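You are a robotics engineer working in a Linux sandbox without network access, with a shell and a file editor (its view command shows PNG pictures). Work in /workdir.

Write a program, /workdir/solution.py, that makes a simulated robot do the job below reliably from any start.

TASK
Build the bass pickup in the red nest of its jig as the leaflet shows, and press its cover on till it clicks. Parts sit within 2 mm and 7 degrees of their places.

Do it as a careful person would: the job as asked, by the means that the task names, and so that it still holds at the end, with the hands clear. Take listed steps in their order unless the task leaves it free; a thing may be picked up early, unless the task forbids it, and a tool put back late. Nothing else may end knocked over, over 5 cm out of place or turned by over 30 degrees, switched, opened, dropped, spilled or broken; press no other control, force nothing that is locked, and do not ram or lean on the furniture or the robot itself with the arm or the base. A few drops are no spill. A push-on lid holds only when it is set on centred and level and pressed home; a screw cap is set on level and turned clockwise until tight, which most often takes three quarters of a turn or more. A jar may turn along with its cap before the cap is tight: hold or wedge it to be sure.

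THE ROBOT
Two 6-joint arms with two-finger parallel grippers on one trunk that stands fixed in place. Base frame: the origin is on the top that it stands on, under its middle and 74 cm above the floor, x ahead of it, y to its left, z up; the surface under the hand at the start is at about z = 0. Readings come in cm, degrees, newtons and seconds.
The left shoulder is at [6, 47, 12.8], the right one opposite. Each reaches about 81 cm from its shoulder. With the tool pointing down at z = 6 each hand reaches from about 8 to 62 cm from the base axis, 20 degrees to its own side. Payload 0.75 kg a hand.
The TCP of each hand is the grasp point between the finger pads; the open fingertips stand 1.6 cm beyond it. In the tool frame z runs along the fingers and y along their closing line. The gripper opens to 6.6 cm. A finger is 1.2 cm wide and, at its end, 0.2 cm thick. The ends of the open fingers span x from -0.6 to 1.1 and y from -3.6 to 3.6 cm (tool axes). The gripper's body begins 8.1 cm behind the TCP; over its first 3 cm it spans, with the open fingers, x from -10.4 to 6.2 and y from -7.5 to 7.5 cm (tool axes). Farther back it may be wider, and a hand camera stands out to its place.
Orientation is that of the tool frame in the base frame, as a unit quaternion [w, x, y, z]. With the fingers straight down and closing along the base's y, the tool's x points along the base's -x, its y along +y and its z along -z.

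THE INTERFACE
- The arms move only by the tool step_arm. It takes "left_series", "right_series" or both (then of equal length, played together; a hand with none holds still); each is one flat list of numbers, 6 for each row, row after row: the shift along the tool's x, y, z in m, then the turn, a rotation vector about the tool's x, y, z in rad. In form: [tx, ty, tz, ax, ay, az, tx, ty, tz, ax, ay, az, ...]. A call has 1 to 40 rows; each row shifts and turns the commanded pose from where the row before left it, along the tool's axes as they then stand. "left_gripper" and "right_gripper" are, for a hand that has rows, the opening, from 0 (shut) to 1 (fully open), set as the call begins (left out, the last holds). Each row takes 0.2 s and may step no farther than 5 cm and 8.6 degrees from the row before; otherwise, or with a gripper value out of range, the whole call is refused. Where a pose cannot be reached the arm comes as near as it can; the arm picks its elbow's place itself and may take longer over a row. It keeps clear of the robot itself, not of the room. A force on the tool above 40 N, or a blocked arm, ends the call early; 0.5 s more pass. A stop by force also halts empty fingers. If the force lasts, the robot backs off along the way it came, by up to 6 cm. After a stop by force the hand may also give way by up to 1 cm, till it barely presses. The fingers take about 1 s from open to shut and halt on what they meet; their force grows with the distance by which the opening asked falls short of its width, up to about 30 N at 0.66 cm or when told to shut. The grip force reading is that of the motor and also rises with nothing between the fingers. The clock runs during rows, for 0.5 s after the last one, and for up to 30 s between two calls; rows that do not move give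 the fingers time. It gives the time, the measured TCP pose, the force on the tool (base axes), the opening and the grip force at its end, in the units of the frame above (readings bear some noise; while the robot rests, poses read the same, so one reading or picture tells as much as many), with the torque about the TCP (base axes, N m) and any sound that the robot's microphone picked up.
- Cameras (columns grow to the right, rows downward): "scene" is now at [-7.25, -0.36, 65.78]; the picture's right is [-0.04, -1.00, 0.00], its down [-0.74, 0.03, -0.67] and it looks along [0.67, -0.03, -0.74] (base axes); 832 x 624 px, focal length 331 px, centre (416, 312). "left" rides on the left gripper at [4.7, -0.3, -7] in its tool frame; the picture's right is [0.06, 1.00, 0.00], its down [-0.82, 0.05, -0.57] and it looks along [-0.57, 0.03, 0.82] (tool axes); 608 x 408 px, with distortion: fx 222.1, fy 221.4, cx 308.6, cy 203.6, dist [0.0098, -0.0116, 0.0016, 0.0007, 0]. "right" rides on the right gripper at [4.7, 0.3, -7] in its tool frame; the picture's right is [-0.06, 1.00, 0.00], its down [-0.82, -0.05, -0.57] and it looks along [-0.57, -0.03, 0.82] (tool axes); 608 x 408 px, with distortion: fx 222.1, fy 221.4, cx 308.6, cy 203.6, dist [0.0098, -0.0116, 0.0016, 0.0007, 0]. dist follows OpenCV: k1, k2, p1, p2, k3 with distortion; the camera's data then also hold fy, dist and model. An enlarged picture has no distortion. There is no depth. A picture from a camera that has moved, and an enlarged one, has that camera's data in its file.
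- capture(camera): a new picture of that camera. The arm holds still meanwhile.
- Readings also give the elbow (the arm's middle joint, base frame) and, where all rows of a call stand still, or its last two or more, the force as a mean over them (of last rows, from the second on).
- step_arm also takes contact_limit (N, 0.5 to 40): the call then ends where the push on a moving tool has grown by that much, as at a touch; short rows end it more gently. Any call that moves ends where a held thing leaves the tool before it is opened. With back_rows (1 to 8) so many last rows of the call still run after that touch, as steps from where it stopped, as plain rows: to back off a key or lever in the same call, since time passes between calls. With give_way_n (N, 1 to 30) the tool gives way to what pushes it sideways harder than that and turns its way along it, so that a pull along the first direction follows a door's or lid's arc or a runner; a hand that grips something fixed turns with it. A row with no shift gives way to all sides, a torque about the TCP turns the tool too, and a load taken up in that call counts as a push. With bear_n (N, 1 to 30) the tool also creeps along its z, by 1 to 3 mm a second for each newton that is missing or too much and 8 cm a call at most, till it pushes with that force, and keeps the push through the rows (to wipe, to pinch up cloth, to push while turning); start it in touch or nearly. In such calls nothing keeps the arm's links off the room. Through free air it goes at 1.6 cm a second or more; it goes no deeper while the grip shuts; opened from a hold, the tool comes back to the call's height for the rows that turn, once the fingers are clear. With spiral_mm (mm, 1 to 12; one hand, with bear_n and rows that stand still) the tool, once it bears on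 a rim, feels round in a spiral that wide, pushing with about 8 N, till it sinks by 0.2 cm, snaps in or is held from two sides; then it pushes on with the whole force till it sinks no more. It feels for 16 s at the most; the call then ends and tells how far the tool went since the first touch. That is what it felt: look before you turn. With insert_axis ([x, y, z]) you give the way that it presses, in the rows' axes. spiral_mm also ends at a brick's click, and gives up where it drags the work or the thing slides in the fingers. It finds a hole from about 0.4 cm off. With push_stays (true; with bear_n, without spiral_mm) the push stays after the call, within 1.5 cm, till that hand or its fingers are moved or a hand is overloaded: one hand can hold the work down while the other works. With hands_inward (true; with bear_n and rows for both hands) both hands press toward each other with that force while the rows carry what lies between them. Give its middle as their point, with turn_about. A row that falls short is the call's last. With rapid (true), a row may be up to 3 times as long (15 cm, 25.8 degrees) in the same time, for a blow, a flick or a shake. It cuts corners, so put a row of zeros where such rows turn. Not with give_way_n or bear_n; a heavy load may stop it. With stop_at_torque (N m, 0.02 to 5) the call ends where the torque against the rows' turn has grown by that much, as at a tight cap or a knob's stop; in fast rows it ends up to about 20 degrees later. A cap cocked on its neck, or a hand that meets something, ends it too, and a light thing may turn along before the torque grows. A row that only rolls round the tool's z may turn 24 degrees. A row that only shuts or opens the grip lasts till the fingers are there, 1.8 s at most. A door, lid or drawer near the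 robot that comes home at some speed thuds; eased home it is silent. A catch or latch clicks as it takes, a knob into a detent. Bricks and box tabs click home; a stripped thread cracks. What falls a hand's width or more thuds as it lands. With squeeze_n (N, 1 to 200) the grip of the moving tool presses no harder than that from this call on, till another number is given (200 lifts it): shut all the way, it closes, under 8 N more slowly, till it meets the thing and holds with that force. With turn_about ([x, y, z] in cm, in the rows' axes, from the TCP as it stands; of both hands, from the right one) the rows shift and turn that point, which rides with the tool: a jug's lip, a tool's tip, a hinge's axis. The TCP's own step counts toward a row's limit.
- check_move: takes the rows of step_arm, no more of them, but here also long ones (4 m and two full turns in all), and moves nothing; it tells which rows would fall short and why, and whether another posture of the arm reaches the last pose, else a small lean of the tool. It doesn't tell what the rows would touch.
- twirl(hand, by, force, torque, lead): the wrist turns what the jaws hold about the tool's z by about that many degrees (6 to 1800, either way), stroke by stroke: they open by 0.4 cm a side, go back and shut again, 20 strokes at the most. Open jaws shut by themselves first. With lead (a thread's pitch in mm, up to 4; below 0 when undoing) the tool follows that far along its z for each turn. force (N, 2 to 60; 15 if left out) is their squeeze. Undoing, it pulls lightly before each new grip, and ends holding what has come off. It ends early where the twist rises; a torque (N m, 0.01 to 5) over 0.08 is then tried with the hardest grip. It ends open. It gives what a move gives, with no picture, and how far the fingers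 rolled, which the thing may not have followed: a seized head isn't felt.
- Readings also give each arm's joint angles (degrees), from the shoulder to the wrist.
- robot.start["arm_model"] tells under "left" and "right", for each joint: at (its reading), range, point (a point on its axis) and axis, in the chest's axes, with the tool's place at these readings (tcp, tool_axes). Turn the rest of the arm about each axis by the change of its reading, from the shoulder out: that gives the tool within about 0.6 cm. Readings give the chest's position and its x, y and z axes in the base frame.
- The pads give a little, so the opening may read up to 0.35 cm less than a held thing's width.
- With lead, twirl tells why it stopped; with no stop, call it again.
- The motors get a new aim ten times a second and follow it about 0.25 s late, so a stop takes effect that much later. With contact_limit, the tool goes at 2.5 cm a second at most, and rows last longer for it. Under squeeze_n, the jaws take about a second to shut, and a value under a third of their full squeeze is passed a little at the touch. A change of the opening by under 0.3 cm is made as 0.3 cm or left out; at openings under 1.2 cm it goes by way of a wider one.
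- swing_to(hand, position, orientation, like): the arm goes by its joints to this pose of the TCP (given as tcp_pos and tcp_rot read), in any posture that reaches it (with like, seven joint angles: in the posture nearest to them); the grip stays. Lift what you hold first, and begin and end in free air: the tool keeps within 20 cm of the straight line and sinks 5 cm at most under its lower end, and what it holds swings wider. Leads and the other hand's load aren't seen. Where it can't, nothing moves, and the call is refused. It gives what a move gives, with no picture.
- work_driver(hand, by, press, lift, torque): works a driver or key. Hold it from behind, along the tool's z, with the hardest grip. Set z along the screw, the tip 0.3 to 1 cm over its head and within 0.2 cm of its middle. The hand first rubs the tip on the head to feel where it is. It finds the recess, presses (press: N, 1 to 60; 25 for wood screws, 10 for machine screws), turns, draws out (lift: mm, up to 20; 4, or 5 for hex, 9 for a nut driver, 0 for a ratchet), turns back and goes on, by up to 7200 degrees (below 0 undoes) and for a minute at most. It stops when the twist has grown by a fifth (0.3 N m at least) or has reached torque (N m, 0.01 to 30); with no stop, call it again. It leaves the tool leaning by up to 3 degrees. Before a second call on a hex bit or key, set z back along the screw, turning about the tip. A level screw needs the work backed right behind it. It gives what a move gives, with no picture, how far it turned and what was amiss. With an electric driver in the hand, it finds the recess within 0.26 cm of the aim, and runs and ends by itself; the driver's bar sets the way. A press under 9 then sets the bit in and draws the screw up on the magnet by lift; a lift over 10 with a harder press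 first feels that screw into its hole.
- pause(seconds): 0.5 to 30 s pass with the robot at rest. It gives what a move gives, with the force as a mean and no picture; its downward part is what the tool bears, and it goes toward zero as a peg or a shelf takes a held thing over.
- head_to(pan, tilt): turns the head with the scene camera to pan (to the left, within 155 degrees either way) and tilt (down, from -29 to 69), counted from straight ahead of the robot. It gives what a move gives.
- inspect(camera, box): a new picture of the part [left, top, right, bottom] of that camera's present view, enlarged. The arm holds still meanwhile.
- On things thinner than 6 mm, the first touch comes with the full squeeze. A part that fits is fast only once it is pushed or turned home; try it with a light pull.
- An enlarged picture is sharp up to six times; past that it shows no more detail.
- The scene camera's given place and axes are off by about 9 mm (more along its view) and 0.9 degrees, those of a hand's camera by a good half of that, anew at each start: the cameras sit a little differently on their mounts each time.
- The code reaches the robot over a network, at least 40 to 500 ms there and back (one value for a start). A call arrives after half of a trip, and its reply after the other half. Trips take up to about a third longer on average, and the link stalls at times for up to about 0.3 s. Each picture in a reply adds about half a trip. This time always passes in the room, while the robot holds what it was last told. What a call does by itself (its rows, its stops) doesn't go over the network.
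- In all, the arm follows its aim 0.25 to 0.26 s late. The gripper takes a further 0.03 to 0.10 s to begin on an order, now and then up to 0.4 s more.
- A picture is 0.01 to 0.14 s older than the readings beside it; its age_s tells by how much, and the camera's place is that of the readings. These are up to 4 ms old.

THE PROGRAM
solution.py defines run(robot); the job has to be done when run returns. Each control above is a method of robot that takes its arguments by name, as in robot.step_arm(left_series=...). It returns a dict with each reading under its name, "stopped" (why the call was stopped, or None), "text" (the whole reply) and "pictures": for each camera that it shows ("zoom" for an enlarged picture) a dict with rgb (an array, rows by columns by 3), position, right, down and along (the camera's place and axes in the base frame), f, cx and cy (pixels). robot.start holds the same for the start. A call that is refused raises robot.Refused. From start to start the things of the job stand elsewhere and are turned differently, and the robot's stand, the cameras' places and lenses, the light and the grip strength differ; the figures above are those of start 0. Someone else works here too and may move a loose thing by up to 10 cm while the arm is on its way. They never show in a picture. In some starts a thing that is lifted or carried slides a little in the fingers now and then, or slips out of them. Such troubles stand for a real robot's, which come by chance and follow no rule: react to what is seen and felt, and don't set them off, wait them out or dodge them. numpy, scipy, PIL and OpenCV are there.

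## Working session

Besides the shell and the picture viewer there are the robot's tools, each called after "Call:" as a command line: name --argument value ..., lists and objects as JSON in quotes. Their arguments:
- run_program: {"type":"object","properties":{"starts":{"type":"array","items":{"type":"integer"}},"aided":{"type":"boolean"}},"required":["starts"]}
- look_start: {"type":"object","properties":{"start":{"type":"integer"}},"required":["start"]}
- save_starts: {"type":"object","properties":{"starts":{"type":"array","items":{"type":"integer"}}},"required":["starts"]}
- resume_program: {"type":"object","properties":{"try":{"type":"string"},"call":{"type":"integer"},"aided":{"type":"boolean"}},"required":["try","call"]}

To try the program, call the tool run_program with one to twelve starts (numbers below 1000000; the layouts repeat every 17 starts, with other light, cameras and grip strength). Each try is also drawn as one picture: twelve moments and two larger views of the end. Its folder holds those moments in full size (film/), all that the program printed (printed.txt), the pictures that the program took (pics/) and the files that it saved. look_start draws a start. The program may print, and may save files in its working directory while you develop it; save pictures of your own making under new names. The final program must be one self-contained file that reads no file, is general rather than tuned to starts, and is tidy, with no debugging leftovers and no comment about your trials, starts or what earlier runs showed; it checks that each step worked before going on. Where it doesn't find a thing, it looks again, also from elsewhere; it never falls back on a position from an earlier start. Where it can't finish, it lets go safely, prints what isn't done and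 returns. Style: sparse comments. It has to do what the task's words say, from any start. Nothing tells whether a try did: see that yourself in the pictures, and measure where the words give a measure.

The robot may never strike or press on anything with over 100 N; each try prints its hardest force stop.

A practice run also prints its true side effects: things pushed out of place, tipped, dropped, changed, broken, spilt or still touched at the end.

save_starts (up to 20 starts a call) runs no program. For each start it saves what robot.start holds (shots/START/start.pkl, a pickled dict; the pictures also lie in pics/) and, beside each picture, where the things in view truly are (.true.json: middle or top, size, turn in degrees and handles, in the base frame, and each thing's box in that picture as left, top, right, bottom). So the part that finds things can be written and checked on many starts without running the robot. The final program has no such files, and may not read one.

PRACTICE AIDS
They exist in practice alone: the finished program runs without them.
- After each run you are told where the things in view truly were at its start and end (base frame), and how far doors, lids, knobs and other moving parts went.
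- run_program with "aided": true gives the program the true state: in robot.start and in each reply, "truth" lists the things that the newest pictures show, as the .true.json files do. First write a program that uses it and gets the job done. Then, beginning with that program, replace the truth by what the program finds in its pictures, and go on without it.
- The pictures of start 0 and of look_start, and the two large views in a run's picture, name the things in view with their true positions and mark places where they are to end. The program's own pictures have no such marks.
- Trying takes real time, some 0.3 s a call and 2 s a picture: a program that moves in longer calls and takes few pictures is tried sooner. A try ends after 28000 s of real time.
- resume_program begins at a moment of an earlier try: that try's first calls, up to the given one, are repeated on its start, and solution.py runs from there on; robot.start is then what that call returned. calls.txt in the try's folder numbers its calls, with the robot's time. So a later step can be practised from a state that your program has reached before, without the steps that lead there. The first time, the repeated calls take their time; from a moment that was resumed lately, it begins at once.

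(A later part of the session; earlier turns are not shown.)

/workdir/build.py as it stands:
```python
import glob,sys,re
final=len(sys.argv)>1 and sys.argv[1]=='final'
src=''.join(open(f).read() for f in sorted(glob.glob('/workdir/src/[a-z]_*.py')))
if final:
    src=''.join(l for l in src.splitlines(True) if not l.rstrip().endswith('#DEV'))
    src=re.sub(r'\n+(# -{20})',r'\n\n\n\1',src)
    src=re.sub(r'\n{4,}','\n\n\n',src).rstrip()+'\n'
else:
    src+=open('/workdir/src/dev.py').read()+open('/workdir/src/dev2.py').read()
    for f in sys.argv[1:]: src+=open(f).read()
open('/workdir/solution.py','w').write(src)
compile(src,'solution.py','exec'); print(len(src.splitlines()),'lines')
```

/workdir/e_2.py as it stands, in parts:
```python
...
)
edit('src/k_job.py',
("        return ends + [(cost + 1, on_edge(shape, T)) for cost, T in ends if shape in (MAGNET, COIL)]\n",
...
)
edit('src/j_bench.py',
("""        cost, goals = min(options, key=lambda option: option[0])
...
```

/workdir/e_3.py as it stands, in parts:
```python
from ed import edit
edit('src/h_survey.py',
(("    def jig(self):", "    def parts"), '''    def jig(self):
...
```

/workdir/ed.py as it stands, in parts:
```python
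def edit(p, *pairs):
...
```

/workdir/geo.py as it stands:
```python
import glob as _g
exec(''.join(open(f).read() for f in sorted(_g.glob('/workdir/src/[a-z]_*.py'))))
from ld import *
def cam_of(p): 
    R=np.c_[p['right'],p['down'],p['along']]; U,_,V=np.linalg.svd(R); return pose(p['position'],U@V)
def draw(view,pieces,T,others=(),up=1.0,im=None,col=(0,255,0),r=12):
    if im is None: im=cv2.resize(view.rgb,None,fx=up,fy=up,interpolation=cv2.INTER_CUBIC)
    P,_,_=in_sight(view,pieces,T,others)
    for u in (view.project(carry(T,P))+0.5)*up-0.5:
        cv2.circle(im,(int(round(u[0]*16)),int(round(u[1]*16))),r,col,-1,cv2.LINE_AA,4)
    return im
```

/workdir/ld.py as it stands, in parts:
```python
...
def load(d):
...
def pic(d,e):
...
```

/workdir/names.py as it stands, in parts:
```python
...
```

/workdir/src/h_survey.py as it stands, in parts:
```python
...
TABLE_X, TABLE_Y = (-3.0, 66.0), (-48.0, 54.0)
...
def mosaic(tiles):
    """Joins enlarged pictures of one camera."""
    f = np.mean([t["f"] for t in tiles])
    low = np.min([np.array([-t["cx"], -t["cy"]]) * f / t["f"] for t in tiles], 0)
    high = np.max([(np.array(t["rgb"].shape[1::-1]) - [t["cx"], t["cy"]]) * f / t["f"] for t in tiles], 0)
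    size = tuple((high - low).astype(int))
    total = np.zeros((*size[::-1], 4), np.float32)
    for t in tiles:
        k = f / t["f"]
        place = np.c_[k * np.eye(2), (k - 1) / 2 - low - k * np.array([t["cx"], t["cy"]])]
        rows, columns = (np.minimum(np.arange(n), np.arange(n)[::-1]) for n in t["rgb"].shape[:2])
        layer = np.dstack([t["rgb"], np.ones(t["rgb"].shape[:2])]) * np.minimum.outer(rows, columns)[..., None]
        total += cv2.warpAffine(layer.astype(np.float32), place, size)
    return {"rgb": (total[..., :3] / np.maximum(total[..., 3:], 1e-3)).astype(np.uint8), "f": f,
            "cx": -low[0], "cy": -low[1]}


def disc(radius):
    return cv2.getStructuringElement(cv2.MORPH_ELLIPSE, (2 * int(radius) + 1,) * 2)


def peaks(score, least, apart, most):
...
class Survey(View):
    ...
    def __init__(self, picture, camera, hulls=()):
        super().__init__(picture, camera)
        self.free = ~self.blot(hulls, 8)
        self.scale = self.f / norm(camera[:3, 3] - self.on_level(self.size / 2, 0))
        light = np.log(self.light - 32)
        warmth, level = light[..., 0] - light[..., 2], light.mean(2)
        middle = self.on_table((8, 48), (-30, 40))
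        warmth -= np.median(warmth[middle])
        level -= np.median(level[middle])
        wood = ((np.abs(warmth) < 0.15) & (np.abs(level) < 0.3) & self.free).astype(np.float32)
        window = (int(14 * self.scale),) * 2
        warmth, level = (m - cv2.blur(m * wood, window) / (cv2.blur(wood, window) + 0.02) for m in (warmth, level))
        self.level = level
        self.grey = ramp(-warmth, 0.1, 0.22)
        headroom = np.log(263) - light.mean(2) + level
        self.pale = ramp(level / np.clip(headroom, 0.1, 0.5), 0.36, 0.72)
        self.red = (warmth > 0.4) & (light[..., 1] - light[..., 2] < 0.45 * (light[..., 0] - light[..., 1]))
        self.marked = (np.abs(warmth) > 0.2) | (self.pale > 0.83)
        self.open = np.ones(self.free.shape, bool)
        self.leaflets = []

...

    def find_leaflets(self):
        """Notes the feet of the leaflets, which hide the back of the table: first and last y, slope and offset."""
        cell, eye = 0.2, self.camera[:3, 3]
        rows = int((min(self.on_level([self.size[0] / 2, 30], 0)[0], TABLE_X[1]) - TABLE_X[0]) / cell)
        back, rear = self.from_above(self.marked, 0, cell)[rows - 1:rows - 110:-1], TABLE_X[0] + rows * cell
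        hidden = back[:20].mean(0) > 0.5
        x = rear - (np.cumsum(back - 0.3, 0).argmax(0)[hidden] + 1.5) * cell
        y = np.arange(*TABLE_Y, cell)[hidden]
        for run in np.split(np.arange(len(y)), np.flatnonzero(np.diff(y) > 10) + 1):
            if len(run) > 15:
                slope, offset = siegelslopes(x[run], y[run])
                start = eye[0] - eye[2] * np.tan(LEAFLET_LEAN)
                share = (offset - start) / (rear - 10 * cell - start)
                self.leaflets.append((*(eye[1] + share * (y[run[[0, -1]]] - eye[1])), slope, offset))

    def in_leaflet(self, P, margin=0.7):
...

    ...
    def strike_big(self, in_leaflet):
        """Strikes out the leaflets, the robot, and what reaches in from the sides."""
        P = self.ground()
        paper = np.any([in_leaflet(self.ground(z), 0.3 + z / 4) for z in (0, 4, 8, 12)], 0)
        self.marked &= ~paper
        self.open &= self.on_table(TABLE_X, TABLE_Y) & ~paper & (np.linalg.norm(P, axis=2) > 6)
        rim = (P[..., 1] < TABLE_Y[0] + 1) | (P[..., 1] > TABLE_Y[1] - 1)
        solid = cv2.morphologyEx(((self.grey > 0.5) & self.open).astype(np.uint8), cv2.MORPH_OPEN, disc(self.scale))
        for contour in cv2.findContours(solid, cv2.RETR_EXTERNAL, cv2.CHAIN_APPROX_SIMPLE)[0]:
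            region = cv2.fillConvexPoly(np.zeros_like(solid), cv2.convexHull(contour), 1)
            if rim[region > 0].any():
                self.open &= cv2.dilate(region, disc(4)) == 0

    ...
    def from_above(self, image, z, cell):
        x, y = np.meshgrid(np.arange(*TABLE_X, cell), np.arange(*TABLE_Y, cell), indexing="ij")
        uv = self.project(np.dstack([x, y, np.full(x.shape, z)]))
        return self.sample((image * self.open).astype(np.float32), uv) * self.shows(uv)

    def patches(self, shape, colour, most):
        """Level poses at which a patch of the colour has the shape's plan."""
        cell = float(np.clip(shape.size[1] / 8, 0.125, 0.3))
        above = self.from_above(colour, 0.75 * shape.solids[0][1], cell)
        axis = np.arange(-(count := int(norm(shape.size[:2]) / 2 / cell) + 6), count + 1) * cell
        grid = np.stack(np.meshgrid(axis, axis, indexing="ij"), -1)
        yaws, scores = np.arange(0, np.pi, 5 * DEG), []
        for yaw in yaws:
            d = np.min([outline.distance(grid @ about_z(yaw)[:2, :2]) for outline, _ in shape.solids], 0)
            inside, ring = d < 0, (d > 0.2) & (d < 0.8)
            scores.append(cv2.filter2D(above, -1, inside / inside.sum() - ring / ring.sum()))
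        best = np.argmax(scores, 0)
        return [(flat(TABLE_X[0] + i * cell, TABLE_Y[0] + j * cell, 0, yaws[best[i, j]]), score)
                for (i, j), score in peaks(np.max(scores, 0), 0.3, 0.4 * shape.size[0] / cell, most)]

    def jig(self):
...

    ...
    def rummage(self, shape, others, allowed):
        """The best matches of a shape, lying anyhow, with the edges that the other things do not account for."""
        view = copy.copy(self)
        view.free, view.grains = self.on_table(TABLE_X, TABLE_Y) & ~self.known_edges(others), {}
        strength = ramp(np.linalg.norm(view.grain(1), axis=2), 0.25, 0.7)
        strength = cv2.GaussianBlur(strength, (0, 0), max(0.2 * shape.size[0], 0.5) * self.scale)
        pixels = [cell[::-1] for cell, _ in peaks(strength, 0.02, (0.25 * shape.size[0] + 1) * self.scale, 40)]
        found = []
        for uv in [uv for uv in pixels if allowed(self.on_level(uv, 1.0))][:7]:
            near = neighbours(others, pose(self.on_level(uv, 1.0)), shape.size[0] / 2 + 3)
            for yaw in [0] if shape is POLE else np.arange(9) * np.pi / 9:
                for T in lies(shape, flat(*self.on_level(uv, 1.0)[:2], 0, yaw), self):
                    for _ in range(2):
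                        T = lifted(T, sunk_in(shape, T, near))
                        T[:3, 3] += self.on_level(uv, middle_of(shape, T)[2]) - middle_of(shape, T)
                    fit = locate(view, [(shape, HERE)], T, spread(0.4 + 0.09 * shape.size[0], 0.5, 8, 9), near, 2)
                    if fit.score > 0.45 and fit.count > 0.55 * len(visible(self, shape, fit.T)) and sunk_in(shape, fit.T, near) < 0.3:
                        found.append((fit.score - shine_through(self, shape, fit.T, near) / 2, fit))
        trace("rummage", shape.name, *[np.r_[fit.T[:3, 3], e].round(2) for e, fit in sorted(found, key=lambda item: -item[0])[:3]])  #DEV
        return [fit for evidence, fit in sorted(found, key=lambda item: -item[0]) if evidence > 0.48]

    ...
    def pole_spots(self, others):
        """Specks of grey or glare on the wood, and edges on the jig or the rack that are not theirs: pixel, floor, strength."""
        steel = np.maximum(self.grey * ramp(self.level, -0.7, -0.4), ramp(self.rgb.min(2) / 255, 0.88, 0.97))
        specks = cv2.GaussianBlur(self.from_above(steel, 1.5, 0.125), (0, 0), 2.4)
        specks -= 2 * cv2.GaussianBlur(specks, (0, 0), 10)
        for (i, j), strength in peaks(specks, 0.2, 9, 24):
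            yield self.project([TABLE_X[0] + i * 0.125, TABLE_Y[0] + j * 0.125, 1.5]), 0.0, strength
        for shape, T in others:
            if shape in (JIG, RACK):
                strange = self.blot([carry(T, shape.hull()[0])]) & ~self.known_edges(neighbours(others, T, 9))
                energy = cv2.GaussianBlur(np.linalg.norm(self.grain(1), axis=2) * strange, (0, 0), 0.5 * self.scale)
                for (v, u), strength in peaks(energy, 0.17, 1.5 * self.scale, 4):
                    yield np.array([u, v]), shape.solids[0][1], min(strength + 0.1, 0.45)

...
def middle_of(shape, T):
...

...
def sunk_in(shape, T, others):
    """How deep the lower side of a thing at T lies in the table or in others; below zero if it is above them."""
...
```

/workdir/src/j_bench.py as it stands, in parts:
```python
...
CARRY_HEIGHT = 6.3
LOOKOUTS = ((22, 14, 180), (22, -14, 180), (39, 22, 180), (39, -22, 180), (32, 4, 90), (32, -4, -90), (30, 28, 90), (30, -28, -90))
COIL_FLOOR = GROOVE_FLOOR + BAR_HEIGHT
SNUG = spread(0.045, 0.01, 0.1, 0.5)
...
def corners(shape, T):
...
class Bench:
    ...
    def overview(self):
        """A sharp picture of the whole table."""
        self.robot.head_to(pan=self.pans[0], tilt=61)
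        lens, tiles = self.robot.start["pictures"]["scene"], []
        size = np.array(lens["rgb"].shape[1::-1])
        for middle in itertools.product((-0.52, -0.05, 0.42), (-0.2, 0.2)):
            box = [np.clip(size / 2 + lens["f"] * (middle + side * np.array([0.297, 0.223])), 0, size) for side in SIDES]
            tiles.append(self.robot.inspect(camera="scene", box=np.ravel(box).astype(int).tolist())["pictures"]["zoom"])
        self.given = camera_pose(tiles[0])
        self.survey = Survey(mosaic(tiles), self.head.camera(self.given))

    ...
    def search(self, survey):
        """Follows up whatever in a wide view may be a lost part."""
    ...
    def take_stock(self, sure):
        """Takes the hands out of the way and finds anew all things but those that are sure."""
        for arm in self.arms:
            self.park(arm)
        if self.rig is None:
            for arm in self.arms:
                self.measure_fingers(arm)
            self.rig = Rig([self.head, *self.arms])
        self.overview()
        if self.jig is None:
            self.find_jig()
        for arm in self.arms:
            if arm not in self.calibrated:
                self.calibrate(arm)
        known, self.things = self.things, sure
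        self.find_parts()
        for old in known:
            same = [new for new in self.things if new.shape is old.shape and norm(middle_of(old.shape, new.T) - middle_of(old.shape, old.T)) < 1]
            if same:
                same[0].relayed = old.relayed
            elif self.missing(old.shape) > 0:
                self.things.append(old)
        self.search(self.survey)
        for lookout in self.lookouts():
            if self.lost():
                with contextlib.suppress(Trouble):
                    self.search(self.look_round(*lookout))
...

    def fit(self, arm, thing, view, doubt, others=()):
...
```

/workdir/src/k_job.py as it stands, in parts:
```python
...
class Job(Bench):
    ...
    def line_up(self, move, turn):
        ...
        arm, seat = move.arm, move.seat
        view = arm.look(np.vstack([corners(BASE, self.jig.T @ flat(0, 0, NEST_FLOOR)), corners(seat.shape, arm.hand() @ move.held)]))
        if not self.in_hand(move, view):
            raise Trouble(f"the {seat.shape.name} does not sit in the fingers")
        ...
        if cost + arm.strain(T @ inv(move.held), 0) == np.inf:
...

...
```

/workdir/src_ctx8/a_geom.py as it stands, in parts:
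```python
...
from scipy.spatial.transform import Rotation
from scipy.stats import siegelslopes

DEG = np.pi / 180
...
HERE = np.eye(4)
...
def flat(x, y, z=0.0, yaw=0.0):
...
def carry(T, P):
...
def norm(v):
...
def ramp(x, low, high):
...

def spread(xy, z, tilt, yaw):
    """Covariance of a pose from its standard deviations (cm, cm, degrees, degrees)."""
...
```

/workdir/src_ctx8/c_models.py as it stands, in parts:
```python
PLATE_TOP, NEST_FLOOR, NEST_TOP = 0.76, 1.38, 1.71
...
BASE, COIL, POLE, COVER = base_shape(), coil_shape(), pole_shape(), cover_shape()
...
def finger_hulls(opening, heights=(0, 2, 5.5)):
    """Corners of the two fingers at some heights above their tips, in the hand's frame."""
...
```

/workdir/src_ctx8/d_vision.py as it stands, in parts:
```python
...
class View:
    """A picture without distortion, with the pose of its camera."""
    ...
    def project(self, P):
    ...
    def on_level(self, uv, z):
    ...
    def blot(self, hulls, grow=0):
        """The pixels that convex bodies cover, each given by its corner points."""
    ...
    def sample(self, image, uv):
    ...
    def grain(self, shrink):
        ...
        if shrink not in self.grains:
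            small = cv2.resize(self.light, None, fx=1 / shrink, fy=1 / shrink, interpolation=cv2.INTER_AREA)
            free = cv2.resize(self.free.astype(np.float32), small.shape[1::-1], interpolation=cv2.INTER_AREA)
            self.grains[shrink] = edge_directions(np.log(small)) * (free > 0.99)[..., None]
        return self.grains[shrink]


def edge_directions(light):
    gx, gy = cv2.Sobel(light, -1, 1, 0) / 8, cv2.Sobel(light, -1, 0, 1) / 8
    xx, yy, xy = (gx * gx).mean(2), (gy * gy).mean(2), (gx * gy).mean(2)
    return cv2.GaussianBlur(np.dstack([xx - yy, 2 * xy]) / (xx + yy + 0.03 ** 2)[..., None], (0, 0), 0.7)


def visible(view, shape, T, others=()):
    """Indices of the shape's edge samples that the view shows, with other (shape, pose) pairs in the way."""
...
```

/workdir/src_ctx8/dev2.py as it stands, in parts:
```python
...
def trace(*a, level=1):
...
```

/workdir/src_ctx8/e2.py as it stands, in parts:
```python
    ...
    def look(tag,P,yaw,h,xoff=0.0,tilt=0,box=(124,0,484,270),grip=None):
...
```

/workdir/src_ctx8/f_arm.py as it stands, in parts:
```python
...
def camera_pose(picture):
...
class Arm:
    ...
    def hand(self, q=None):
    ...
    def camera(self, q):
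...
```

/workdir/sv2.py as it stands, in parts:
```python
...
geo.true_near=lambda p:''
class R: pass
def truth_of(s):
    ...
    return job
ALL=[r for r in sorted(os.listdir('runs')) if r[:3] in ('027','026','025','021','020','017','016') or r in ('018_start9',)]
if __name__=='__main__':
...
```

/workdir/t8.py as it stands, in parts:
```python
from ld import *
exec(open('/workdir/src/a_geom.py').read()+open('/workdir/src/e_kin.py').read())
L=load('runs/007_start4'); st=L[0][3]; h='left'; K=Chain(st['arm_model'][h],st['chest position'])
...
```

```bash
cd /workdir && for s in 305 308 309 311 312; do echo == $s; cat runs/028_start$s/printed.txt | tail -4 | cut -c1-250; tail -3 runs/028_start$s/trace.txt | cut -c1-200; stat -c %y runs/028_start$s/trace.txt runs/028_start$s/log.pkl; done; stat -c "%n %y" runs/028_start*/p0000_left.jpg; python3 st.py 028 | cut -c1-330; sed -i 's/^class R: pass/class R:\n    class Refused(Exception): pass/' sv2.py; python3 mem.py 027_start228
```

```text
== 305
 188  travel 0.63 3 6.30
 190  sight coil 0.92 244 3.86 [ 0.43 -0.58  1.12  0.24 -0.18 -0.07]
 190  sight coil 0.93 244 0.17 [ 0.59 -0.5   1.46  0.32 -0.78 -0.09]
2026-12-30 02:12:23.465640904 +0000
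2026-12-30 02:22:11.152850110 +0000
== 308
TROUBLE the coil is not where it was
 230  sight coil 0.05 242 2.71 [  1.34   0.36  -0.04   0.04   0.05 -19.36]
 230  sight coil 0.05 131 5.93 [ -3.11  -1.24  -0.1    0.09   0.01 -27.94]
 230 TROUBLE the coil is not where it was
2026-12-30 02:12:14.523919737 +0000
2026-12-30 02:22:11.471919096 +0000
== 309
 227   sink 0.35 0.21 [-0.34 -0.36]
 228   sink 0.25 0.08 [0.02 0.26]
 229   sink 0.17 0.08 [0.36 0.42]
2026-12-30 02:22:11.428850120 +0000
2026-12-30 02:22:11.360850117 +0000
== 311
 193   in hand 0.74 223 [-0.03 -0.05 -0.02 -0.01  0.03  0.06] | 0.73 223 [-0.12 -0.22  0.19]  TRUE wound coil [-0.52, -0.25, -0.06] tilt 0
 193  sight jig 0.93 182 0.29 [0.02 0.14 0.21 0.11 0.05 0.02]
 193   measure base plate 0.75 122 0.14 [-0.58 -0.43  0.03  0.   -0.01 -0.05]
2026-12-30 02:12:22.256828586 +0000
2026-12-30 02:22:11.152850110 +0000
== 312
TROUBLE stopped in row 7 (right hand): the held thing left the tool; the commanded pose is now the measured one
 195   measure coil 0.25 295 1.59 [ 0.29 -0.48 -0.01 -0.   -0.    0.04]
 195   measure coil 0.40 290 9.11 [-2.11 -0.17  2.5  -7.73  0.18 -0.04]
 195 CHECK coil False 0.25 0.85 0.40 0.42 TRUE pickup base plate [1.09, -0.01, -0.7] tilt 0
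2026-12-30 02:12:11.224828183 +0000
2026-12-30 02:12:23.677682631 +0000
runs/028_start301/p0000_left.jpg 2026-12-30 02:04:01.035171311 +0000
runs/028_start302/p0000_left.jpg 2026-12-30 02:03:41.718090592 +0000
runs/028_start303/p0000_left.jpg 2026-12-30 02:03:41.391057812 +0000
runs/028_start304/p0000_left.jpg 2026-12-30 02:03:57.678988631 +0000
runs/028_start305/p0000_left.jpg 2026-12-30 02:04:00.886324140 +0000
runs/028_start306/p0000_left.jpg 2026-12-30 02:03:38.393133560 +0000
runs/028_start307/p0000_left.jpg 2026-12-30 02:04:21.160811002 +0000
runs/028_start308/p0000_left.jpg 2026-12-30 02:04:01.432810281 +0000
runs/028_start309/p0000_left.jpg 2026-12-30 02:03:41.323250746 +0000
runs/028_start310/p0000_left.jpg 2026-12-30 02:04:17.278332193 +0000
runs/028_start311/p0000_left.jpg 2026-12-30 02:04:18.913780095 +0000
runs/028_start312/p0000_left.jpg 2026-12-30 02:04:19.644810947 +0000
028_start301 
028_start302 basL magR-8x2 spaR-8s spaR-8s coiL coiL polL-8 polL polL polLx2 polR polR-8x10s![497 he pole piece does not go in]?510?510?510 polL polR-16 polL-16 covR-8p
028_start303 basR-8x2 magLx2 spaRx3 spaR-8 coiL coiL polL-8 polL polL polL polR polL polL-8x2 polR-16 covR-16p
028_start304 >polL basLx2 magR-8 magR-8 spaR-8 spaR-8 coiL coiL polL-8 polL polLx4 polL-25 polR polR-8x4 polR-16 polR-16 covR-8pp
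028_start305 >polL basL magL spaL >spaR spaL coiL
028_start306 basL![48 se plate is not where it was] basL magL-8 spaL spaL-35x2s?190![190 e spacer is not in its place]?193 spaLx3 coiL coiL polLx2 polLx2 polL polL-8 polR-25 polR-35 polL-35 >polR+45 polL covR-35p
028_start307 
028_start308 >polL basL magLx2 spaLx2 >spaR spaL coiL![230 the coil is not where it was]
028_start309 basL magL spaLx2 spaR+16 coiL coiL polL-8
028_start310 >polL basL magL![94 e magnet is not where it was] magL spaL >spaR spaL coiL coiL polL polL polL polL-16 polL-16 polR-35 polR-35x10s![522 he pole piece does not go in]?535?535 polL >polR polLx2 covLppp
028_start311 basL magL spaR-8 spaR-16 coiL coiL
028_start312 basL magL spaL spaR-8s coiL coiR-8![190 pose is now the measured one]?195
py [12, 12]
import [148, 147]
tiles [167, 167]
mosaic [295, 218] [7, 101]
(1186, 2148, 3)
survey [483, 377] [85, 281]
jig [483, 379] [86, 118]
parts [593, 402] [110, 346]
suspects [593, 403] [110, 317]
again [605, 498] [92, 392]
```

```bash
cd /workdir && python3 - <<'E'
from ed import edit
edit('src/a_geom.py',
('from scipy.stats import siegelslopes\n',''),
('''def spread(xy''','''def median_line(x, y):
    """Slope and offset of the line through most of the points; all x differ."""
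    dx, dy, apart = x - x[:, None], y - y[:, None], ~np.eye(len(x), dtype=bool)
    slope = np.median(np.median((dy[apart] / dx[apart]).reshape(len(x), -1), axis=1))
    return slope, np.median(y - slope * x)


def spread(xy'''))
edit('src/d_vision.py',
('''            self.grains[shrink] = edge_directions(np.log(small)) * (free > 0.99)[..., None]
''','''            self.grains[shrink] = edge_directions(small)
            self.grains[shrink][free <= 0.99] = 0
'''),
('''            small = cv2.resize(self.light, None, fx=1 / shrink, fy=1 / shrink, interpolation=cv2.INTER_AREA)
''','''            small = self.light
            if shrink > 1:
                small = cv2.resize(small, None, fx=1 / shrink, fy=1 / shrink, interpolation=cv2.INTER_AREA)
'''),
('''    gx, gy = cv2.Sobel(light, -1, 1, 0) / 8, cv2.Sobel(light, -1, 0, 1) / 8
    xx, yy, xy = (gx * gx).mean(2), (gy * gy).mean(2), (gx * gy).mean(2)
    return cv2.GaussianBlur(np.dstack([xx - yy, 2 * xy]) / (xx + yy + 0.03 ** 2)[..., None], (0, 0), 0.7)
''','''    doubled, energy = np.zeros((*light.shape[:2], 2), np.float32), np.full(light.shape[:2], 3 * 0.03 ** 2, np.float32)
    for colour in range(3):
        gx, gy = (cv2.Sobel(np.log(light[..., colour]), -1, k, 1 - k, scale=1 / 8) for k in (1, 0))
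        doubled[..., 0] += (gx + gy) * (gx - gy)
        doubled[..., 1] += 2 * gx * gy
        energy += gx * gx + gy * gy
    doubled /= energy[..., None]
    return cv2.GaussianBlur(doubled, (0, 0), 0.7, doubled)
'''))
edit('src/h_survey.py',
(('    total = np.zeros((*size[::-1], 4), np.float32)','def disc(radius)'),
'''    total = np.zeros((4, *size[::-1]), np.float32)
    for t in tiles:
        k = f / t["f"]
        place = np.c_[k * np.eye(2), (k - 1) / 2 - low - k * np.array([t["cx"], t["cy"]])]
        rows, columns = (np.minimum(np.arange(n), np.arange(n)[::-1]) for n in t["rgb"].shape[:2])
        weight = np.minimum.outer(rows, columns).astype(np.float32)
        for layer, colour in zip(total, [*cv2.split(t["rgb"]), 1]):
            layer += cv2.warpAffine(weight * colour, place, size)
    total[:3] /= np.maximum(total[3], 1e-3)
    return {"rgb": cv2.merge(list(total[:3].astype(np.uint8))), "f": f, "cx": -low[0], "cy": -low[1]}


'''),
(('        light = np.log(self.light - 32)','    def find_leaflets'),
'''        red, green, blue = (np.log(self.light[..., k] - 32) for k in range(3))
        warmth, level, crimson = red - blue, (red + green + blue) / 3, green - blue < 0.45 * (red - green)
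        del red, green, blue
        headroom, middle = np.float32(np.log(263)) - level, self.on_table((8, 48), (-30, 40))
        warmth -= np.median(warmth[middle])
        level -= np.median(level[middle])
        wood = ((np.abs(warmth) < 0.15) & (np.abs(level) < 0.3) & self.free).astype(np.float32)
        window = (int(14 * self.scale),) * 2
        for m in (warmth, level):
            m -= cv2.blur(m * wood, window) / (cv2.blur(wood, window) + 0.02)
        self.grey = ramp(-warmth, 0.1, 0.22)
        self.pale = ramp(level / np.clip(headroom + level, 0.1, 0.5), 0.36, 0.72)
        self.steel = np.maximum(self.grey * ramp(level, -0.7, -0.4), ramp(np.float32(self.rgb.min(2)), 224, 247))
        self.red = (warmth > 0.4) & crimson
        self.marked = (np.abs(warmth) > 0.2) | (self.pale > 0.83)
        self.open = np.ones(self.free.shape, bool)
        self.leaflets = []

    def ground(self, z=0.0):
        """The points of a level plane that a coarse grid of pixels looks at."""
        return self.on_level(np.stack(np.meshgrid(*(np.arange(1.5, n, 4) for n in self.size)), -1), z)

    def enlarged(self, mask):
        return cv2.resize(mask.astype(np.uint8), self.size.tolist(), interpolation=cv2.INTER_NEAREST) > 0

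    def on_table(self, xs, ys):
        """The pixels that show a rectangle of the table."""
        x, y, _ = np.moveaxis(P := self.ground(), -1, 0)
        ahead = (P - self.camera[:3, 3]) @ self.camera[:3, 2] > 0
        return self.enlarged((x > xs[0]) & (x < xs[1]) & (y > ys[0]) & (y < ys[1]) & ahead) & self.free

'''),
('siegelslopes(x[run], y[run])','median_line(y[run], x[run])'),
('paper = np.any([in_leaflet(self.ground(z), 0.3 + z / 4) for z in (0, 4, 8, 12)], 0)','paper = self.enlarged(np.any([in_leaflet(self.ground(z), 0.3 + z / 4) for z in (0, 4, 8, 12)], 0))'),
('~paper & (np.linalg.norm(P, axis=2) > 6)','~paper & self.enlarged(np.linalg.norm(P, axis=2) > 6)'),
('rim = (P[..., 1] < TABLE_Y[0] + 1) | (P[..., 1] > TABLE_Y[1] - 1)','rim = self.enlarged((P[..., 1] < TABLE_Y[0] + 1) | (P[..., 1] > TABLE_Y[1] - 1))'),
('''        steel = np.maximum(self.grey * ramp(self.level, -0.7, -0.4), ramp(self.rgb.min(2) / 255, 0.88, 0.97))
''',''),
('self.from_above(steel,','self.from_above(self.steel,'),
('self.sample((image * self.open).astype(np.float32), uv)','self.sample(np.multiply(image, self.open, dtype=np.float32), uv)'),
('''                    if fit.score > 0.45 and fit.count > 0.55 * len(visible(self, shape, fit.T)) and sunk_in(shape, fit.T, near) < 0.3:
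''','''                    whole = fit.score > 0.45 and fit.count > 0.55 * len(visible(self, shape, fit.T))
                    if whole and sunk_in(shape, fit.T, near) < 0.3:
'''))
edit('src/j_bench.py',
('''        self.given = camera_pose(tiles[0])
''','''        self.given, self.survey = camera_pose(tiles[0]), None
'''),
('''LOOKOUTS = ((22, 14, 180), (22, -14, 180), (39, 22, 180), (39, -22, 180), (32, 4, 90), (32, -4, -90), (30, 28, 90), (30, -28, -90))''',
'''LOOKOUTS = ((22, 14, 180), (22, -14, 180), (39, 22, 180), (39, -22, 180),
            (32, 4, 90), (32, -4, -90), (30, 28, 90), (30, -28, -90))'''),
('''            same = [new for new in self.things if new.shape is old.shape and norm(middle_of(old.shape, new.T) - middle_of(old.shape, old.T)) < 1]
''','''            middle = middle_of(old.shape, old.T)
            same = [new for new in self.things if new.shape is old.shape and norm(middle_of(new.shape, new.T) - middle) < 1]
'''))
edit('src/k_job.py',
('''        view = arm.look(np.vstack([corners(BASE, self.jig.T @ flat(0, 0, NEST_FLOOR)), corners(seat.shape, arm.hand() @ move.held)]))
''','''        nest = corners(BASE, self.jig.T @ flat(0, 0, NEST_FLOOR))
        view = arm.look(np.vstack([nest, corners(seat.shape, arm.hand() @ move.held)]))
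'''))
E
cat ed.py; grep -n "def disc" -B6 -A2 src/h_survey.py; grep -n "def find_leaflets" -B3 -A1 src/h_survey.py; python3 build.py; python3 names.py; sed -i "s/l.startswith(('VmHWM','VmRSS'))/l.startswith(('VmHWM','RssAnon','RssFile'))/; s/^old=job.survey; job.survey=Survey(mosaic(T),job.given); del old;/del m; job.survey=None; job.survey=Survey(mosaic(T),job.given); job.things=[]; job.find_parts();/" mem.py; python3 mem.py 027_start228
```

```text
def edit(p, *pairs):
    s=open(p).read()
    for a,b in pairs:
        if isinstance(a,tuple):
            i=s.index(a[0]); j=s.index(a[1],i) if a[1] else len(s); s=s[:i]+b+s[j:]
        else:
            assert s.count(a)==1,(p,a,s.count(a))
            s=s.replace(a,b)
    open(p,'w').write(s)
32-        for layer, colour in zip(total, [*cv2.split(t["rgb"]), 1]):
33-            layer += cv2.warpAffine(weight * colour, place, size)
34-    total[:3] /= np.maximum(total[3], 1e-3)
35-    return {"rgb": cv2.merge(list(total[:3].astype(np.uint8))), "f": f, "cx": -low[0], "cy": -low[1]}
36-
37-
38:def disc(radius):
39-    return cv2.getStructuringElement(cv2.MORPH_ELLIPSE, (2 * int(radius) + 1,) * 2)
40-
87-        ahead = (P - self.camera[:3, 3]) @ self.camera[:3, 2] > 0
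88-        return self.enlarged((x > xs[0]) & (x < xs[1]) & (y > ys[0]) & (y < ys[1]) & ahead) & self.free
89-
90:    def find_leaflets(self):
91-        """Notes the feet of the leaflets, which hide the back of the table: first and last y, slope and offset."""
2220 lines
undefined []
unused ['layer']
unknown attrs []
py [12, 4, 7]
import [114, 71, 43]
tiles [135, 89, 46]
mosaic [196, 110, 47] [7, 55]
(1186, 2148, 3)
survey [285, 237, 48] [75, 140]
jig [288, 237, 50] [76, 108]
parts [437, 228, 52] [101, 291]
suspects [437, 247, 52] [101, 191]
again [449, 233, 52] [100, 290]
```

```bash
cd /workdir && python3 - <<'E'
from ed import edit
edit('src/h_survey.py',
('''        yaws, scores = np.arange(0, np.pi, 5 * DEG), []
        for yaw in yaws:
''','''        best, yaws = np.zeros_like(above), np.zeros(above.shape)
        for yaw in np.arange(0, np.pi, 5 * DEG):
'''),
('''            scores.append(cv2.filter2D(above, -1, inside / inside.sum() - ring / ring.sum()))
        best = np.argmax(scores, 0)
        return [(flat(TABLE_X[0] + i * cell, TABLE_Y[0] + j * cell, 0, yaws[best[i, j]]), score)
                for (i, j), score in peaks(np.max(scores, 0), 0.3, 0.4 * shape.size[0] / cell, most)]
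''','''            match = cv2.filter2D(above, -1, inside / inside.sum() - ring / ring.sum())
            yaws[match > best], best = yaw, np.maximum(best, match)
        return [(flat(TABLE_X[0] + i * cell, TABLE_Y[0] + j * cell, 0, yaws[i, j]), score)
                for (i, j), score in peaks(best, 0.3, 0.4 * shape.size[0] / cell, most)]
'''),
('''        for layer, colour in zip(total, [*cv2.split(t["rgb"]), 1]):
            layer += cv2.warpAffine(weight * colour, place, size)
''','''        for layer, colour in enumerate([*cv2.split(t["rgb"]), 1]):
            total[layer] += cv2.warpAffine(weight * colour, place, size)
'''))
E
python3 build.py; python3 names.py; python3 mem.py 027_start228; sed -i "s/('027','026'/('028','027','026'/" sv2.py;  (python3 sv2.py 016 017 018 020 021 028_start30 > /tmp/a.txt 2>&1 & python3 sv2.py 025 026 027 028_start31 > /tmp/b.txt 2>&1; wait); cat /tmp/a.txt /tmp/b.txt | grep -v "^    " | grep -v "lost \[\] *$" | cut -c1-150; cat /tmp/a.txt /tmp/b.txt | grep -c lost;  grep "^    " /tmp/b.txt | head -8
```

```text
2220 lines
undefined []
unused []
unknown attrs []
py [12, 4, 7]
import [114, 71, 43]
tiles [134, 88, 46]
mosaic [195, 109, 47] [7, 55]
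(1186, 2148, 3)
survey [284, 235, 48] [75, 140]
jig [286, 235, 51] [76, 88]
parts [340, 226, 52] [101, 166]
suspects [352, 236, 52] [101, 191]
again [352, 227, 52] [100, 165]
Traceback (most recent call last):
  File "/workdir/sv2.py", line 28, in <module>
IndexError: boolean index did not match indexed array along axis 0; size of axis is 1141 but size of corresponding boolean axis is 285
Traceback (most recent call last):
  File "/workdir/sv2.py", line 28, in <module>
IndexError: boolean index did not match indexed array along axis 0; size of axis is 1182 but size of corresponding boolean axis is 296
2
    im=S.rgb.copy(); m=S.in_leaflet(S.ground(),0); im[m]=im[m]*0.7; im[~S.open,0]//=2; im[S.marked,2]=255
                                                         ~~^^^
```

```bash
cd /workdir && grep -n -B75 "does not go in" runs/028_start302/trace.txt | grep "in hand\|sunk\|MOVE\|measure coil\|grasp\|gripped" | cut -c1-200;  awk '/MOVE/{n++} n==12' runs/028_start302/trace.txt | grep "in hand\|MOVE\|sunk\|grasp" | head -12 | cut -c1-200; echo; awk '/MOVE/{n++} n==14' runs/028_start310/trace.txt | grep "in hand\|MOVE\|sunk\|grasp\|TROUB" | cut -c1-200
```

```text
469- 424  sunk pole piece 1.07 0.58 [-0.08  1.08 16.54 -1.47  0.65  0.2 ]
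470- 426   in hand 0.72 69 [ 0.1  -0.13  0.1  -0.28  0.68  0.02] | 0.79 55 [-4.07  1.95 13.88]  TRUE pole piece [0.28, -0.26, 0.18] tilt 14
473- 426   measure coil 0.69 161 0.20 [-0.48 -0.47  0.03 -0.   -0.02  0.25]
478- 430  sunk pole piece 1.05 0.58 [ 0.11  0.86 16.27  0.33  0.05  0.22]
479- 432   in hand 0.67 61 [-2.26  0.09  0.6   0.09  6.4  -0.  ] | 0.86 53 [-4.47  2.06 15.08]  TRUE pole piece [0.26, -0.08, 0.14] tilt 15
482- 432   measure coil 0.69 165 0.58 [-0.5  -0.74  0.04 -0.   -0.02  0.26]
492- 445  sunk pole piece 0.48 0.63 [-0.82  1.7  11.06 -1.69  0.89  0.03]
493- 447   in hand 0.78 70 [ 0.39  0.42  0.84  0.75  0.5  -0.05] | 0.83 54 [-3.48  1.45 11.35]  TRUE pole piece [0.3, -0.23, 0.03] tilt 5
496- 447   measure coil 0.70 159 1.38 [-0.48 -1.11  0.04  0.   -0.02 -0.1 ]
501- 455  sunk pole piece 1.29 0.63 [ 0.46  1.51 19.21  2.26 -0.4   0.21]
502- 457   in hand 0.65 65 [-0.28  0.13  0.58  0.15  1.79 -0.01] | 0.77 59 [-3.52  1.39 11.39]  TRUE pole piece [0.22, -0.19, 0.13] tilt 11
505- 457   measure coil 0.72 165 0.88 [-0.49 -0.85  0.05 -0.   -0.03  0.12]
510- 464  sunk pole piece 1.08 0.63 [-0.41  1.23 17.14 -1.09 -0.08  0.01]
511- 466   in hand 0.79 73 [ 1.2  -0.22  0.28 -0.44 -1.81  0.02] | 0.81 73 [ 3.02  3.72 -1.62]  TRUE pole piece [0.26, -0.19, 0.19] tilt 10
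514- 466   measure coil 0.70 163 0.32 [-0.41 -0.75  0.03 -0.   -0.03  0.01]
519- 474  sunk pole piece 1.09 0.63 [-0.3   0.89 17.24  1.64 -0.38 -0.  ]
520- 476   in hand 0.71 60 [-2.05 -0.09  0.62 -0.31  5.84  0.06] | 0.78 57 [-3.87  0.95 11.55]  TRUE pole piece [0.3, -0.05, 0.1] tilt 14
523- 476   measure coil 0.74 167 5.03 [-0.34  0.17  0.06 -0.01 -0.03  0.28]
531- 487  sunk pole piece 0.39 0.63 [ 0.41  0.8  10.25 -2.41  0.49  0.11]
532- 489   in hand 0.84 65 [-1.11 -0.08  0.4  -0.32  3.55  0.05] | 0.87 54 [-3.1   2.14 11.28]  TRUE pole piece [0.3, -0.04, 0.08] tilt 6
535- 489   measure coil 0.71 161 0.80 [-0.54  0.3   0.04 -0.   -0.02  0.01]
540- 497  sunk pole piece 1.04 0.63 [ 0.3   1.29 16.74  1.42 -0.56 -0.08]
 378 MOVE pole piece right 1.71 [ 32.8 -15.2  -0. ] [32.5  2.1] G [ 0.   1.2 -8.   0. ] 1.95
 391  at grasp [ 0.37  0.22  0.44 -0.71  0.98 -0.19]
 395   in hand 0.75 60 [-0.13  0.07  0.12 -0.02  0.03  0.01] | 0.75 63 [-1.21 -2.56 -0.94]  TRUE pole piece [0.23, -0.03, -0.08] tilt 0
 397   in hand 0.73 59 [ 1.18 -0.07 -1.18 -0.47 -4.74  0.04] | 0.87 70 [ 0.81 -1.85 -4.98] SLID TRUE pole piece [0.27, -0.12, 0.07] tilt 0
 406  sunk pole piece 1.11 0.58 [-0.38 -0.04 16.91  1.6  -0.54 -0.02]
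 408   in hand 0.71 72 [ 0.61 -0.03  0.02 -0.13 -0.86  0.01] | 0.82 79 [ 4.28  4.   -4.73]  TRUE pole piece [0.2, -0.17, 0.07] tilt 8
 413  sunk pole piece 1.09 0.53 [-0.08  1.28 16.17  0.76 -0.14  0.25]
 415   in hand 0.67 71 [-0.09 -0.07  0.2  -0.21  1.1   0.02] | 0.81 56 [-4.    1.67 13.27]  TRUE pole piece [0.22, -0.22, 0.13] tilt 15
 424  sunk pole piece 1.07 0.58 [-0.08  1.08 16.54 -1.47  0.65  0.2 ]
 426   in hand 0.72 69 [ 0.1  -0.13  0.1  -0.28  0.68  0.02] | 0.79 55 [-4.07  1.95 13.88]  TRUE pole piece [0.28, -0.26, 0.18] tilt 14
 430  sunk pole piece 1.05 0.58 [ 0.11  0.86 16.27  0.33  0.05  0.22]
 432   in hand 0.67 61 [-2.26  0.09  0.6   0.09  6.4  -0.  ] | 0.86 53 [-4.47  2.06 15.08]  TRUE pole piece [0.26, -0.08, 0.14] tilt 15

 426 MOVE pole piece right 3.08 [ 42.6 -20.5   0. ] [33.2 13.5] G [  0.1   1.4 -34.8   0. ] 1.95
 433  at grasp [-0.14 -0.27 -0.01 -0.77  0.42 -0.29]
 438   in hand 0.55 63 [ 2.42 -0.01 -1.51  0.06 -7.52 -0.03] | 0.67 51 [ 2.49 -1.38 -7.74] SLID TRUE pole piece [-0.39, 0.26, -0.26] tilt 1
 440   in hand 0.67 54 [ 0.54  0.04 -0.05 -0.   -1.22  0.  ] | 0.71 50 [ 2.52  1.11 -4.81]  TRUE pole piece [-0.43, 0.22, -0.34] tilt 6
 445  sunk pole piece 1.26 0.58 [ 0.57  1.28 18.43  1.19 -0.85 -0.19]
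 447   in hand 0.65 48 [-0.12  0.06  0.29  0.01  0.52  0.  ] | 0.69 58 [ 1.86  0.44 -3.8 ]  TRUE pole piece [-0.42, 0.15, -0.13] tilt 11
 454  sunk pole piece 1.44 0.73 [ 1.    0.73 21.7  -2.31 -0.98 -0.01]
 456   in hand 0.63 48 [-0.49  0.02  0.38 -0.    1.37  0.  ] | 0.61 52 [-1.25  0.54  3.78]  TRUE pole piece [-0.44, 0.22, -0.1] tilt 9
 461  sunk pole piece 1.20 0.73 [-0.54  0.86 19.33 -0.33  0.28  0.07]
 463   in hand 0.67 50 [-0.94  0.03  0.63 -0.01  2.68  0.01] | 0.68 57 [-1.46  0.23  4.01]  TRUE pole piece [-0.38, 0.24, -0.12] tilt 10
 470  sunk pole piece 1.20 0.73 [ 0.5   0.44 19.33 -1.82 -1.    0.04]
 472   in hand 0.62 48 [-0.86  0.09  0.61 -0.01  2.62  0.03] | 0.69 67 [-3.72  1.81 11.73]  TRUE pole piece [-0.38, 0.19, -0.14] tilt 10
 475  sunk pole piece 1.25 0.68 [ 0.42  0.05 19.3  -0.01 -0.25 -0.16]
 477   in hand 0.62 53 [-0.81  0.06  0.61  0.    2.59  0.02] | 0.61 56 [-1.15  0.44  3.76]  TRUE pole piece [-0.38, 0.19, -0.14] tilt 10
 485  sunk pole piece 1.20 0.73 [-0.02  1.11 19.27  0.04 -0.12  0.18]
 487   in hand 0.64 50 [-1.04  0.06  0.67 -0.01  3.1   0.02] | 0.64 56 [-1.47  0.1   3.93]  TRUE pole piece [-0.42, 0.23, -0.13] tilt 10
 491  sunk pole piece 1.19 0.73 [ 0.16  0.8  19.23 -0.14  0.21  0.14]
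 493   in hand 0.68 55 [-1.11  0.04  0.7  -0.04  3.36  0.04] | 0.67 57 [-1.47  0.15  4.02]  TRUE pole piece [-0.45, 0.1, -0.12] tilt 9
 503  sunk pole piece 0.43 0.73 [-0.02  1.57 11.59 -1.16  0.31  0.3 ]
 505   in hand 0.62 51 [-0.49  0.06  0.64 -0.01  1.8   0.02] | 0.63 54 [-0.92  0.91  3.53]  TRUE pole piece [-0.42, 0.23, -0.13] tilt 6
 513  sunk pole piece 1.21 0.73 [-0.17  0.88 19.44  0.74 -0.57 -0.25]
 515   in hand 0.57 48 [-0.55  0.03  0.19 -0.01  1.74  0.01] | 0.59 64 [-3.42  2.39 11.93]  TRUE pole piece [-0.35, 0.18, -0.09] tilt 11
 522  sunk pole piece 1.16 0.68 [ 0.36  1.89 18.44  0.01 -0.34  0.07]
 522 TROUBLE the pole piece does not go in
 525   in hand 0.70 86 [-3.13  0.12  1.7   0.08  9.49 -0.  ] | 0.72 87 [-4.35  1.29 13.08]  TRUE pole piece [-0.36, 0.14, -0.12] tilt 14
```

```bash
cd /workdir && sed -i 's/m=S.in_leaflet(S.ground(),0)/m=S.enlarged(S.in_leaflet(S.ground(),0))/' sv2.py; (python3 sv2.py 016 017 018 020 021 028_start30 > /tmp/a.txt 2>&1 & python3 sv2.py 025 026 027 028_start31 > /tmp/b.txt 2>&1; wait); cat /tmp/a.txt /tmp/b.txt | grep -v "^    " | grep -v "lost \[\] *$" | cut -c1-150; cat /tmp/a.txt /tmp/b.txt | grep -c lost;  grep "^    " /tmp/b.txt | head -4
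cat > q11.py <<'E'
import glob,re,sys
n=0
for f in sorted(glob.glob('runs/02[0-9]*/trace.txt')):
    k=None
    for l in open(f):
        if re.search(r' (MOVE|RELAY) ',l): k=0 if 'MOVE '+sys.argv[1] in l else None; mv=re.search(r'G \[(.*?)\]',l); 
        elif k is not None and ' sunk ' in l: k=None
        elif k is not None and 'in hand' in l:
            t=re.search(r'tilt (\d+)',l); n+=k==0
            if 'SLID' in l or (t and int(t.group(1))>=3 and k==0): print(f[5:17],k,mv.group(1).split()[2],re.sub(r' +',' ',l.strip()).replace('TRUE '+sys.argv[1],'T')[:170])
            k+=1
print(n)
E
python3 q11.py pole
```

```text
016_start10 lost [('pole piece', 1)]   
017_start1 lost [('pole piece', 1)]   
018_start9 lost [('rest', 1)]   
020_start1 lost [('pole piece', 1)]   
021_start26 lost [('rest', 1)]   
028_start307 lost [('pole piece', 1)]   
025_start120 lost [('pole piece', 1)]   
026_start120 lost [('pole piece', 1)]   
027_start222 lost [('pole piece', 1)]   
61
       [[41.6, -1.0, -10.7, -0.2]]
       [[41.4, 2.4, -9.7, -1.4]]
       [[41.6, 2.3, -8.0, 0.2]]
       [[41.7, 0.0, -9.1, -0.2]]
020_start12/ 1 -8. 433 in hand 0.70 68 [ 2.14 0.34 -0.49 0.98 -6.35 -0.04] | 0.88 72 [ 2.35 -0.07 -6.47] SLID T piece [0.32, -0.23, 0.0] tilt 1
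020_start12/ 0 -15.9 475 in hand 0.70 65 [ 1.72 -0.12 0.46 -0.12 -3.72 0.02] | 0.83 67 [ 2.02 1.06 -3.68] SLID T piece [0.25, -0.18, 0.05] tilt 3
021_start13/ 0 -8. 431 in hand 0.62 68 [ 2.37 0.06 -0.78 0.13 -7.28 -0.01] | 0.76 77 [ 2.73 -0.11 -7.44] SLID T piece [0.31, -0.17, 0.03] tilt 0
021_start15/ 0 0. 294 in hand 0.67 75 [-0.23 0.09 -1.61 0.51 -1.03 0.01] | 0.83 77 [-1.01 -3.14 -1.27] SLID T piece [0.31, 0.39, 0.21] tilt 1
026_start13/ 1 -8. 384 in hand 0.70 67 [ 0.73 -0.2 -1.78 -0.38 -3.73 0.04] | 0.84 73 [ 0.19 -2.77 -3.96] SLID T piece [0.31, -0.07, 0.14] tilt 1
026_start214 0 -8. 455 in hand 0.68 73 [-0.37 -0.17 0.02 -0.28 0.05 0.03] | 0.70 73 [-0.77 -0.72 -0.04] T piece [0.19, -0.15, -0.03] tilt 179
027_start221 0 0. 327 in hand 0.70 66 [-0.38 -0.23 -0.94 -0.5 -0.67 0. ] | 0.84 68 [-1.23 -2.56 -0.92] SLID T piece [0.16, 0.32, 0.05] tilt 0
027_start222 0 -8. 303 in hand 0.66 67 [ 3.05 -0.01 -0.18 -0.23 -7.65 -0.01] | 0.79 77 [ 3.7 1.04 -7.62] SLID T piece [0.39, -0.24, -0.04] tilt 1
028_start302 1 -8. 397 in hand 0.73 59 [ 1.18 -0.07 -1.18 -0.47 -4.74 0.04] | 0.87 70 [ 0.81 -1.85 -4.98] SLID T piece [0.27, -0.12, 0.07] tilt 0
028_start310 0 -34.8 438 in hand 0.55 63 [ 2.42 -0.01 -1.51 0.06 -7.52 -0.03] | 0.67 51 [ 2.49 -1.38 -7.74] SLID T piece [-0.39, 0.26, -0.26] tilt 1
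283
```

```bash
cd /workdir && for p in base magnet spacer coil cover; do python3 q11.py $p | sed 's/TRUE //; s/in hand //' | cut -c1-160; done
```

```text
026_start201 0 -8. 69 0.57 582 [ 0.26 0.98 0.82 -1.86 0.16 -0.24] | 0.78 589 [0.16 0.65 0.2 ] SLID pickup base plate [-0.26, 0.69, 0.02] tilt 3
43
027_start233 0 0. 142 0.79 87 [ 0.62 -0.03 1.66 -0.11 -3.02 0.53] | 0.96 88 [ 0.84 2.09 -3.11] SLID bar magnet [0.8, -0.15, 0.02] tilt 3
45
020_start3/t 0 0. 112 0.70 55 [ 0.89 -0.24 -4.37 -0.3 -0.64 0.11] | 0.87 58 [ 0.3 -5.23 -0.48] SLID maple spacer [-0.65, -0.16, 0.22] tilt 1
021_start14/ 1 0. 123 0.78 77 [ 1.19 0.57 -3.78 0.67 3. 0.12] | 0.94 81 [ 0.44 -5.94 4.29] SLID maple spacer [-0.35, 0.44, 0.37] tilt 1
021_start14/ 0 0. 186 0.82 49 [-0.01 -0.02 0.04 0.01 -0.2 0. ] | 0.87 49 [ 0.44 0.41 -2.4 ] maple spacer [-0.41, 0.69, 0.2] tilt 3
021_start15/ 0 -8. 137 0.67 66 [-1.07 0.21 -3.1 -0.21 6.94 -0.26] | 0.91 68 [-1.66 -4.44 7.31] SLID maple spacer [0.19, 0.3, 0.13] tilt 1
026_start209 0 -8. 241 0.65 43 [ 0.02 0.51 -2.83 0.62 2.78 0.31] | 0.94 45 [-1.95 -4.81 5.76] SLID maple spacer [-0.51, -0.28, 0.31] tilt 1
027_start221 0 -34.8 149 0.70 57 [ 0.75 -0.37 -2.77 -0.72 -0.32 0.51] | 0.92 60 [-0.79 -5.17 1.61] SLID maple spacer [0.23, 0.49, 0.16] tilt 0
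027_start233 1 0. 232 0.77 77 [-0.65 -0.24 -3.95 -0.19 6.69 -0.4 ] | 0.93 79 [-0.91 -4.64 7.29] SLID maple spacer [0.85, -0.06, 0.31] tilt 0
028_start302 1 -8. 120 0.61 44 [-0.09 0.6 -1.68 0.56 4.14 0.04] | 0.92 44 [-2.06 -3.12 7.04] SLID maple spacer [0.34, -0.11, 0.11] tilt 2
028_start302 0 -8. 151 0.78 60 [-0.37 0.37 -1.75 0.38 3.89 0.39] | 0.92 62 [-1.45 -3.19 5.41] SLID maple spacer [0.34, -0.09, 0.21] tilt 2
028_start312 0 -8. 136 0.66 78 [ 0.33 -0.09 -4.64 -0.12 2.23 -0.3 ] | 0.91 94 [-0.09 -6.4 2.9 ] SLID maple spacer [-0.1, -0.18, 0.27] tilt 2
84
020_start8/t 0 0. 204 0.57 224 [-0.34 -0.03 -3.01 -0.05 0.38 0.11] | 0.78 224 [-0.44 -3.22 0.32] SLID wound coil [0.02, -0.0, 0.01] tilt 0
75
021_start15/ 0 -8. 503 0.68 325 [ 0.82 0.15 -0.26 -0.02 -0.64 -0.16] | 0.72 325 [ 0.83 -0.34 -3.69] pickup cover [0.38, 0.31, -0.01] tilt 4
026_start201 0 -15.9 492 0.77 285 [-1.11 0.02 -0.45 0.26 0.66 0.07] | 0.78 285 [-1.23 -0.79 2.12] pickup cover [-0.57, 0.66, -0.1] tilt 3
34
```

```bash
cd /workdir && cat > q12.py <<'E'
import sys
from geo import *
SH={x.name:x for x in list(globals().values()) if isinstance(x,Shape)}
ims=[]
for a in sys.argv[1:]:
    r,n=a.split(':'); d='runs/'+r; L=load(d); done=False
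    for e in L:
        if e[1]=='inspect': last=e
        if e[1]=='note' and e[0]==int(n) and not done:
            if e[2]=='look':
                v=View(pic(d,last),e[3]['camera']); v.free=~v.blot([carry(e[3]['hand'],P) for P in finger_hulls(e[3]['width'])],4)
            if e[2]=='fit':
                s=SH[e[3]['shape']]; done=True; up=2.2
                uv=(v.project(corners(s,e[3]['prior']))*up).astype(int); lo=np.maximum(uv.min(0)-70,0); hi=uv.max(0)+70
                raw=cv2.resize(v.rgb,None,fx=up,fy=up,interpolation=cv2.INTER_CUBIC)
                A=draw(v,[(s,HERE)],e[3]['prior'],[],up,raw.copy(),(255,0,0),20); B=draw(v,[(s,HERE)],e[3]['T'],[],up,raw.copy(),(0,255,0),20)
                im=np.hstack([x[lo[1]:hi[1],lo[0]:hi[0]] for x in (raw,A,B)]); im=cv2.resize(im,(int(im.shape[1]*620/im.shape[0]),620)); ims.append(im)
W=max(i.shape[1] for i in ims); ims=[np.pad(i,((0,4),(0,W-i.shape[1]),(0,0))) for i in ims]
cv2.imwrite('v/a.png',np.vstack([np.hstack(ims[k:k+2]) for k in range(0,len(ims),2)])[:,:,::-1])
E
python3 q12.py 027_start233:232 028_start312:136 028_start302:120 026_start209:241
```

```text
(no output)
```

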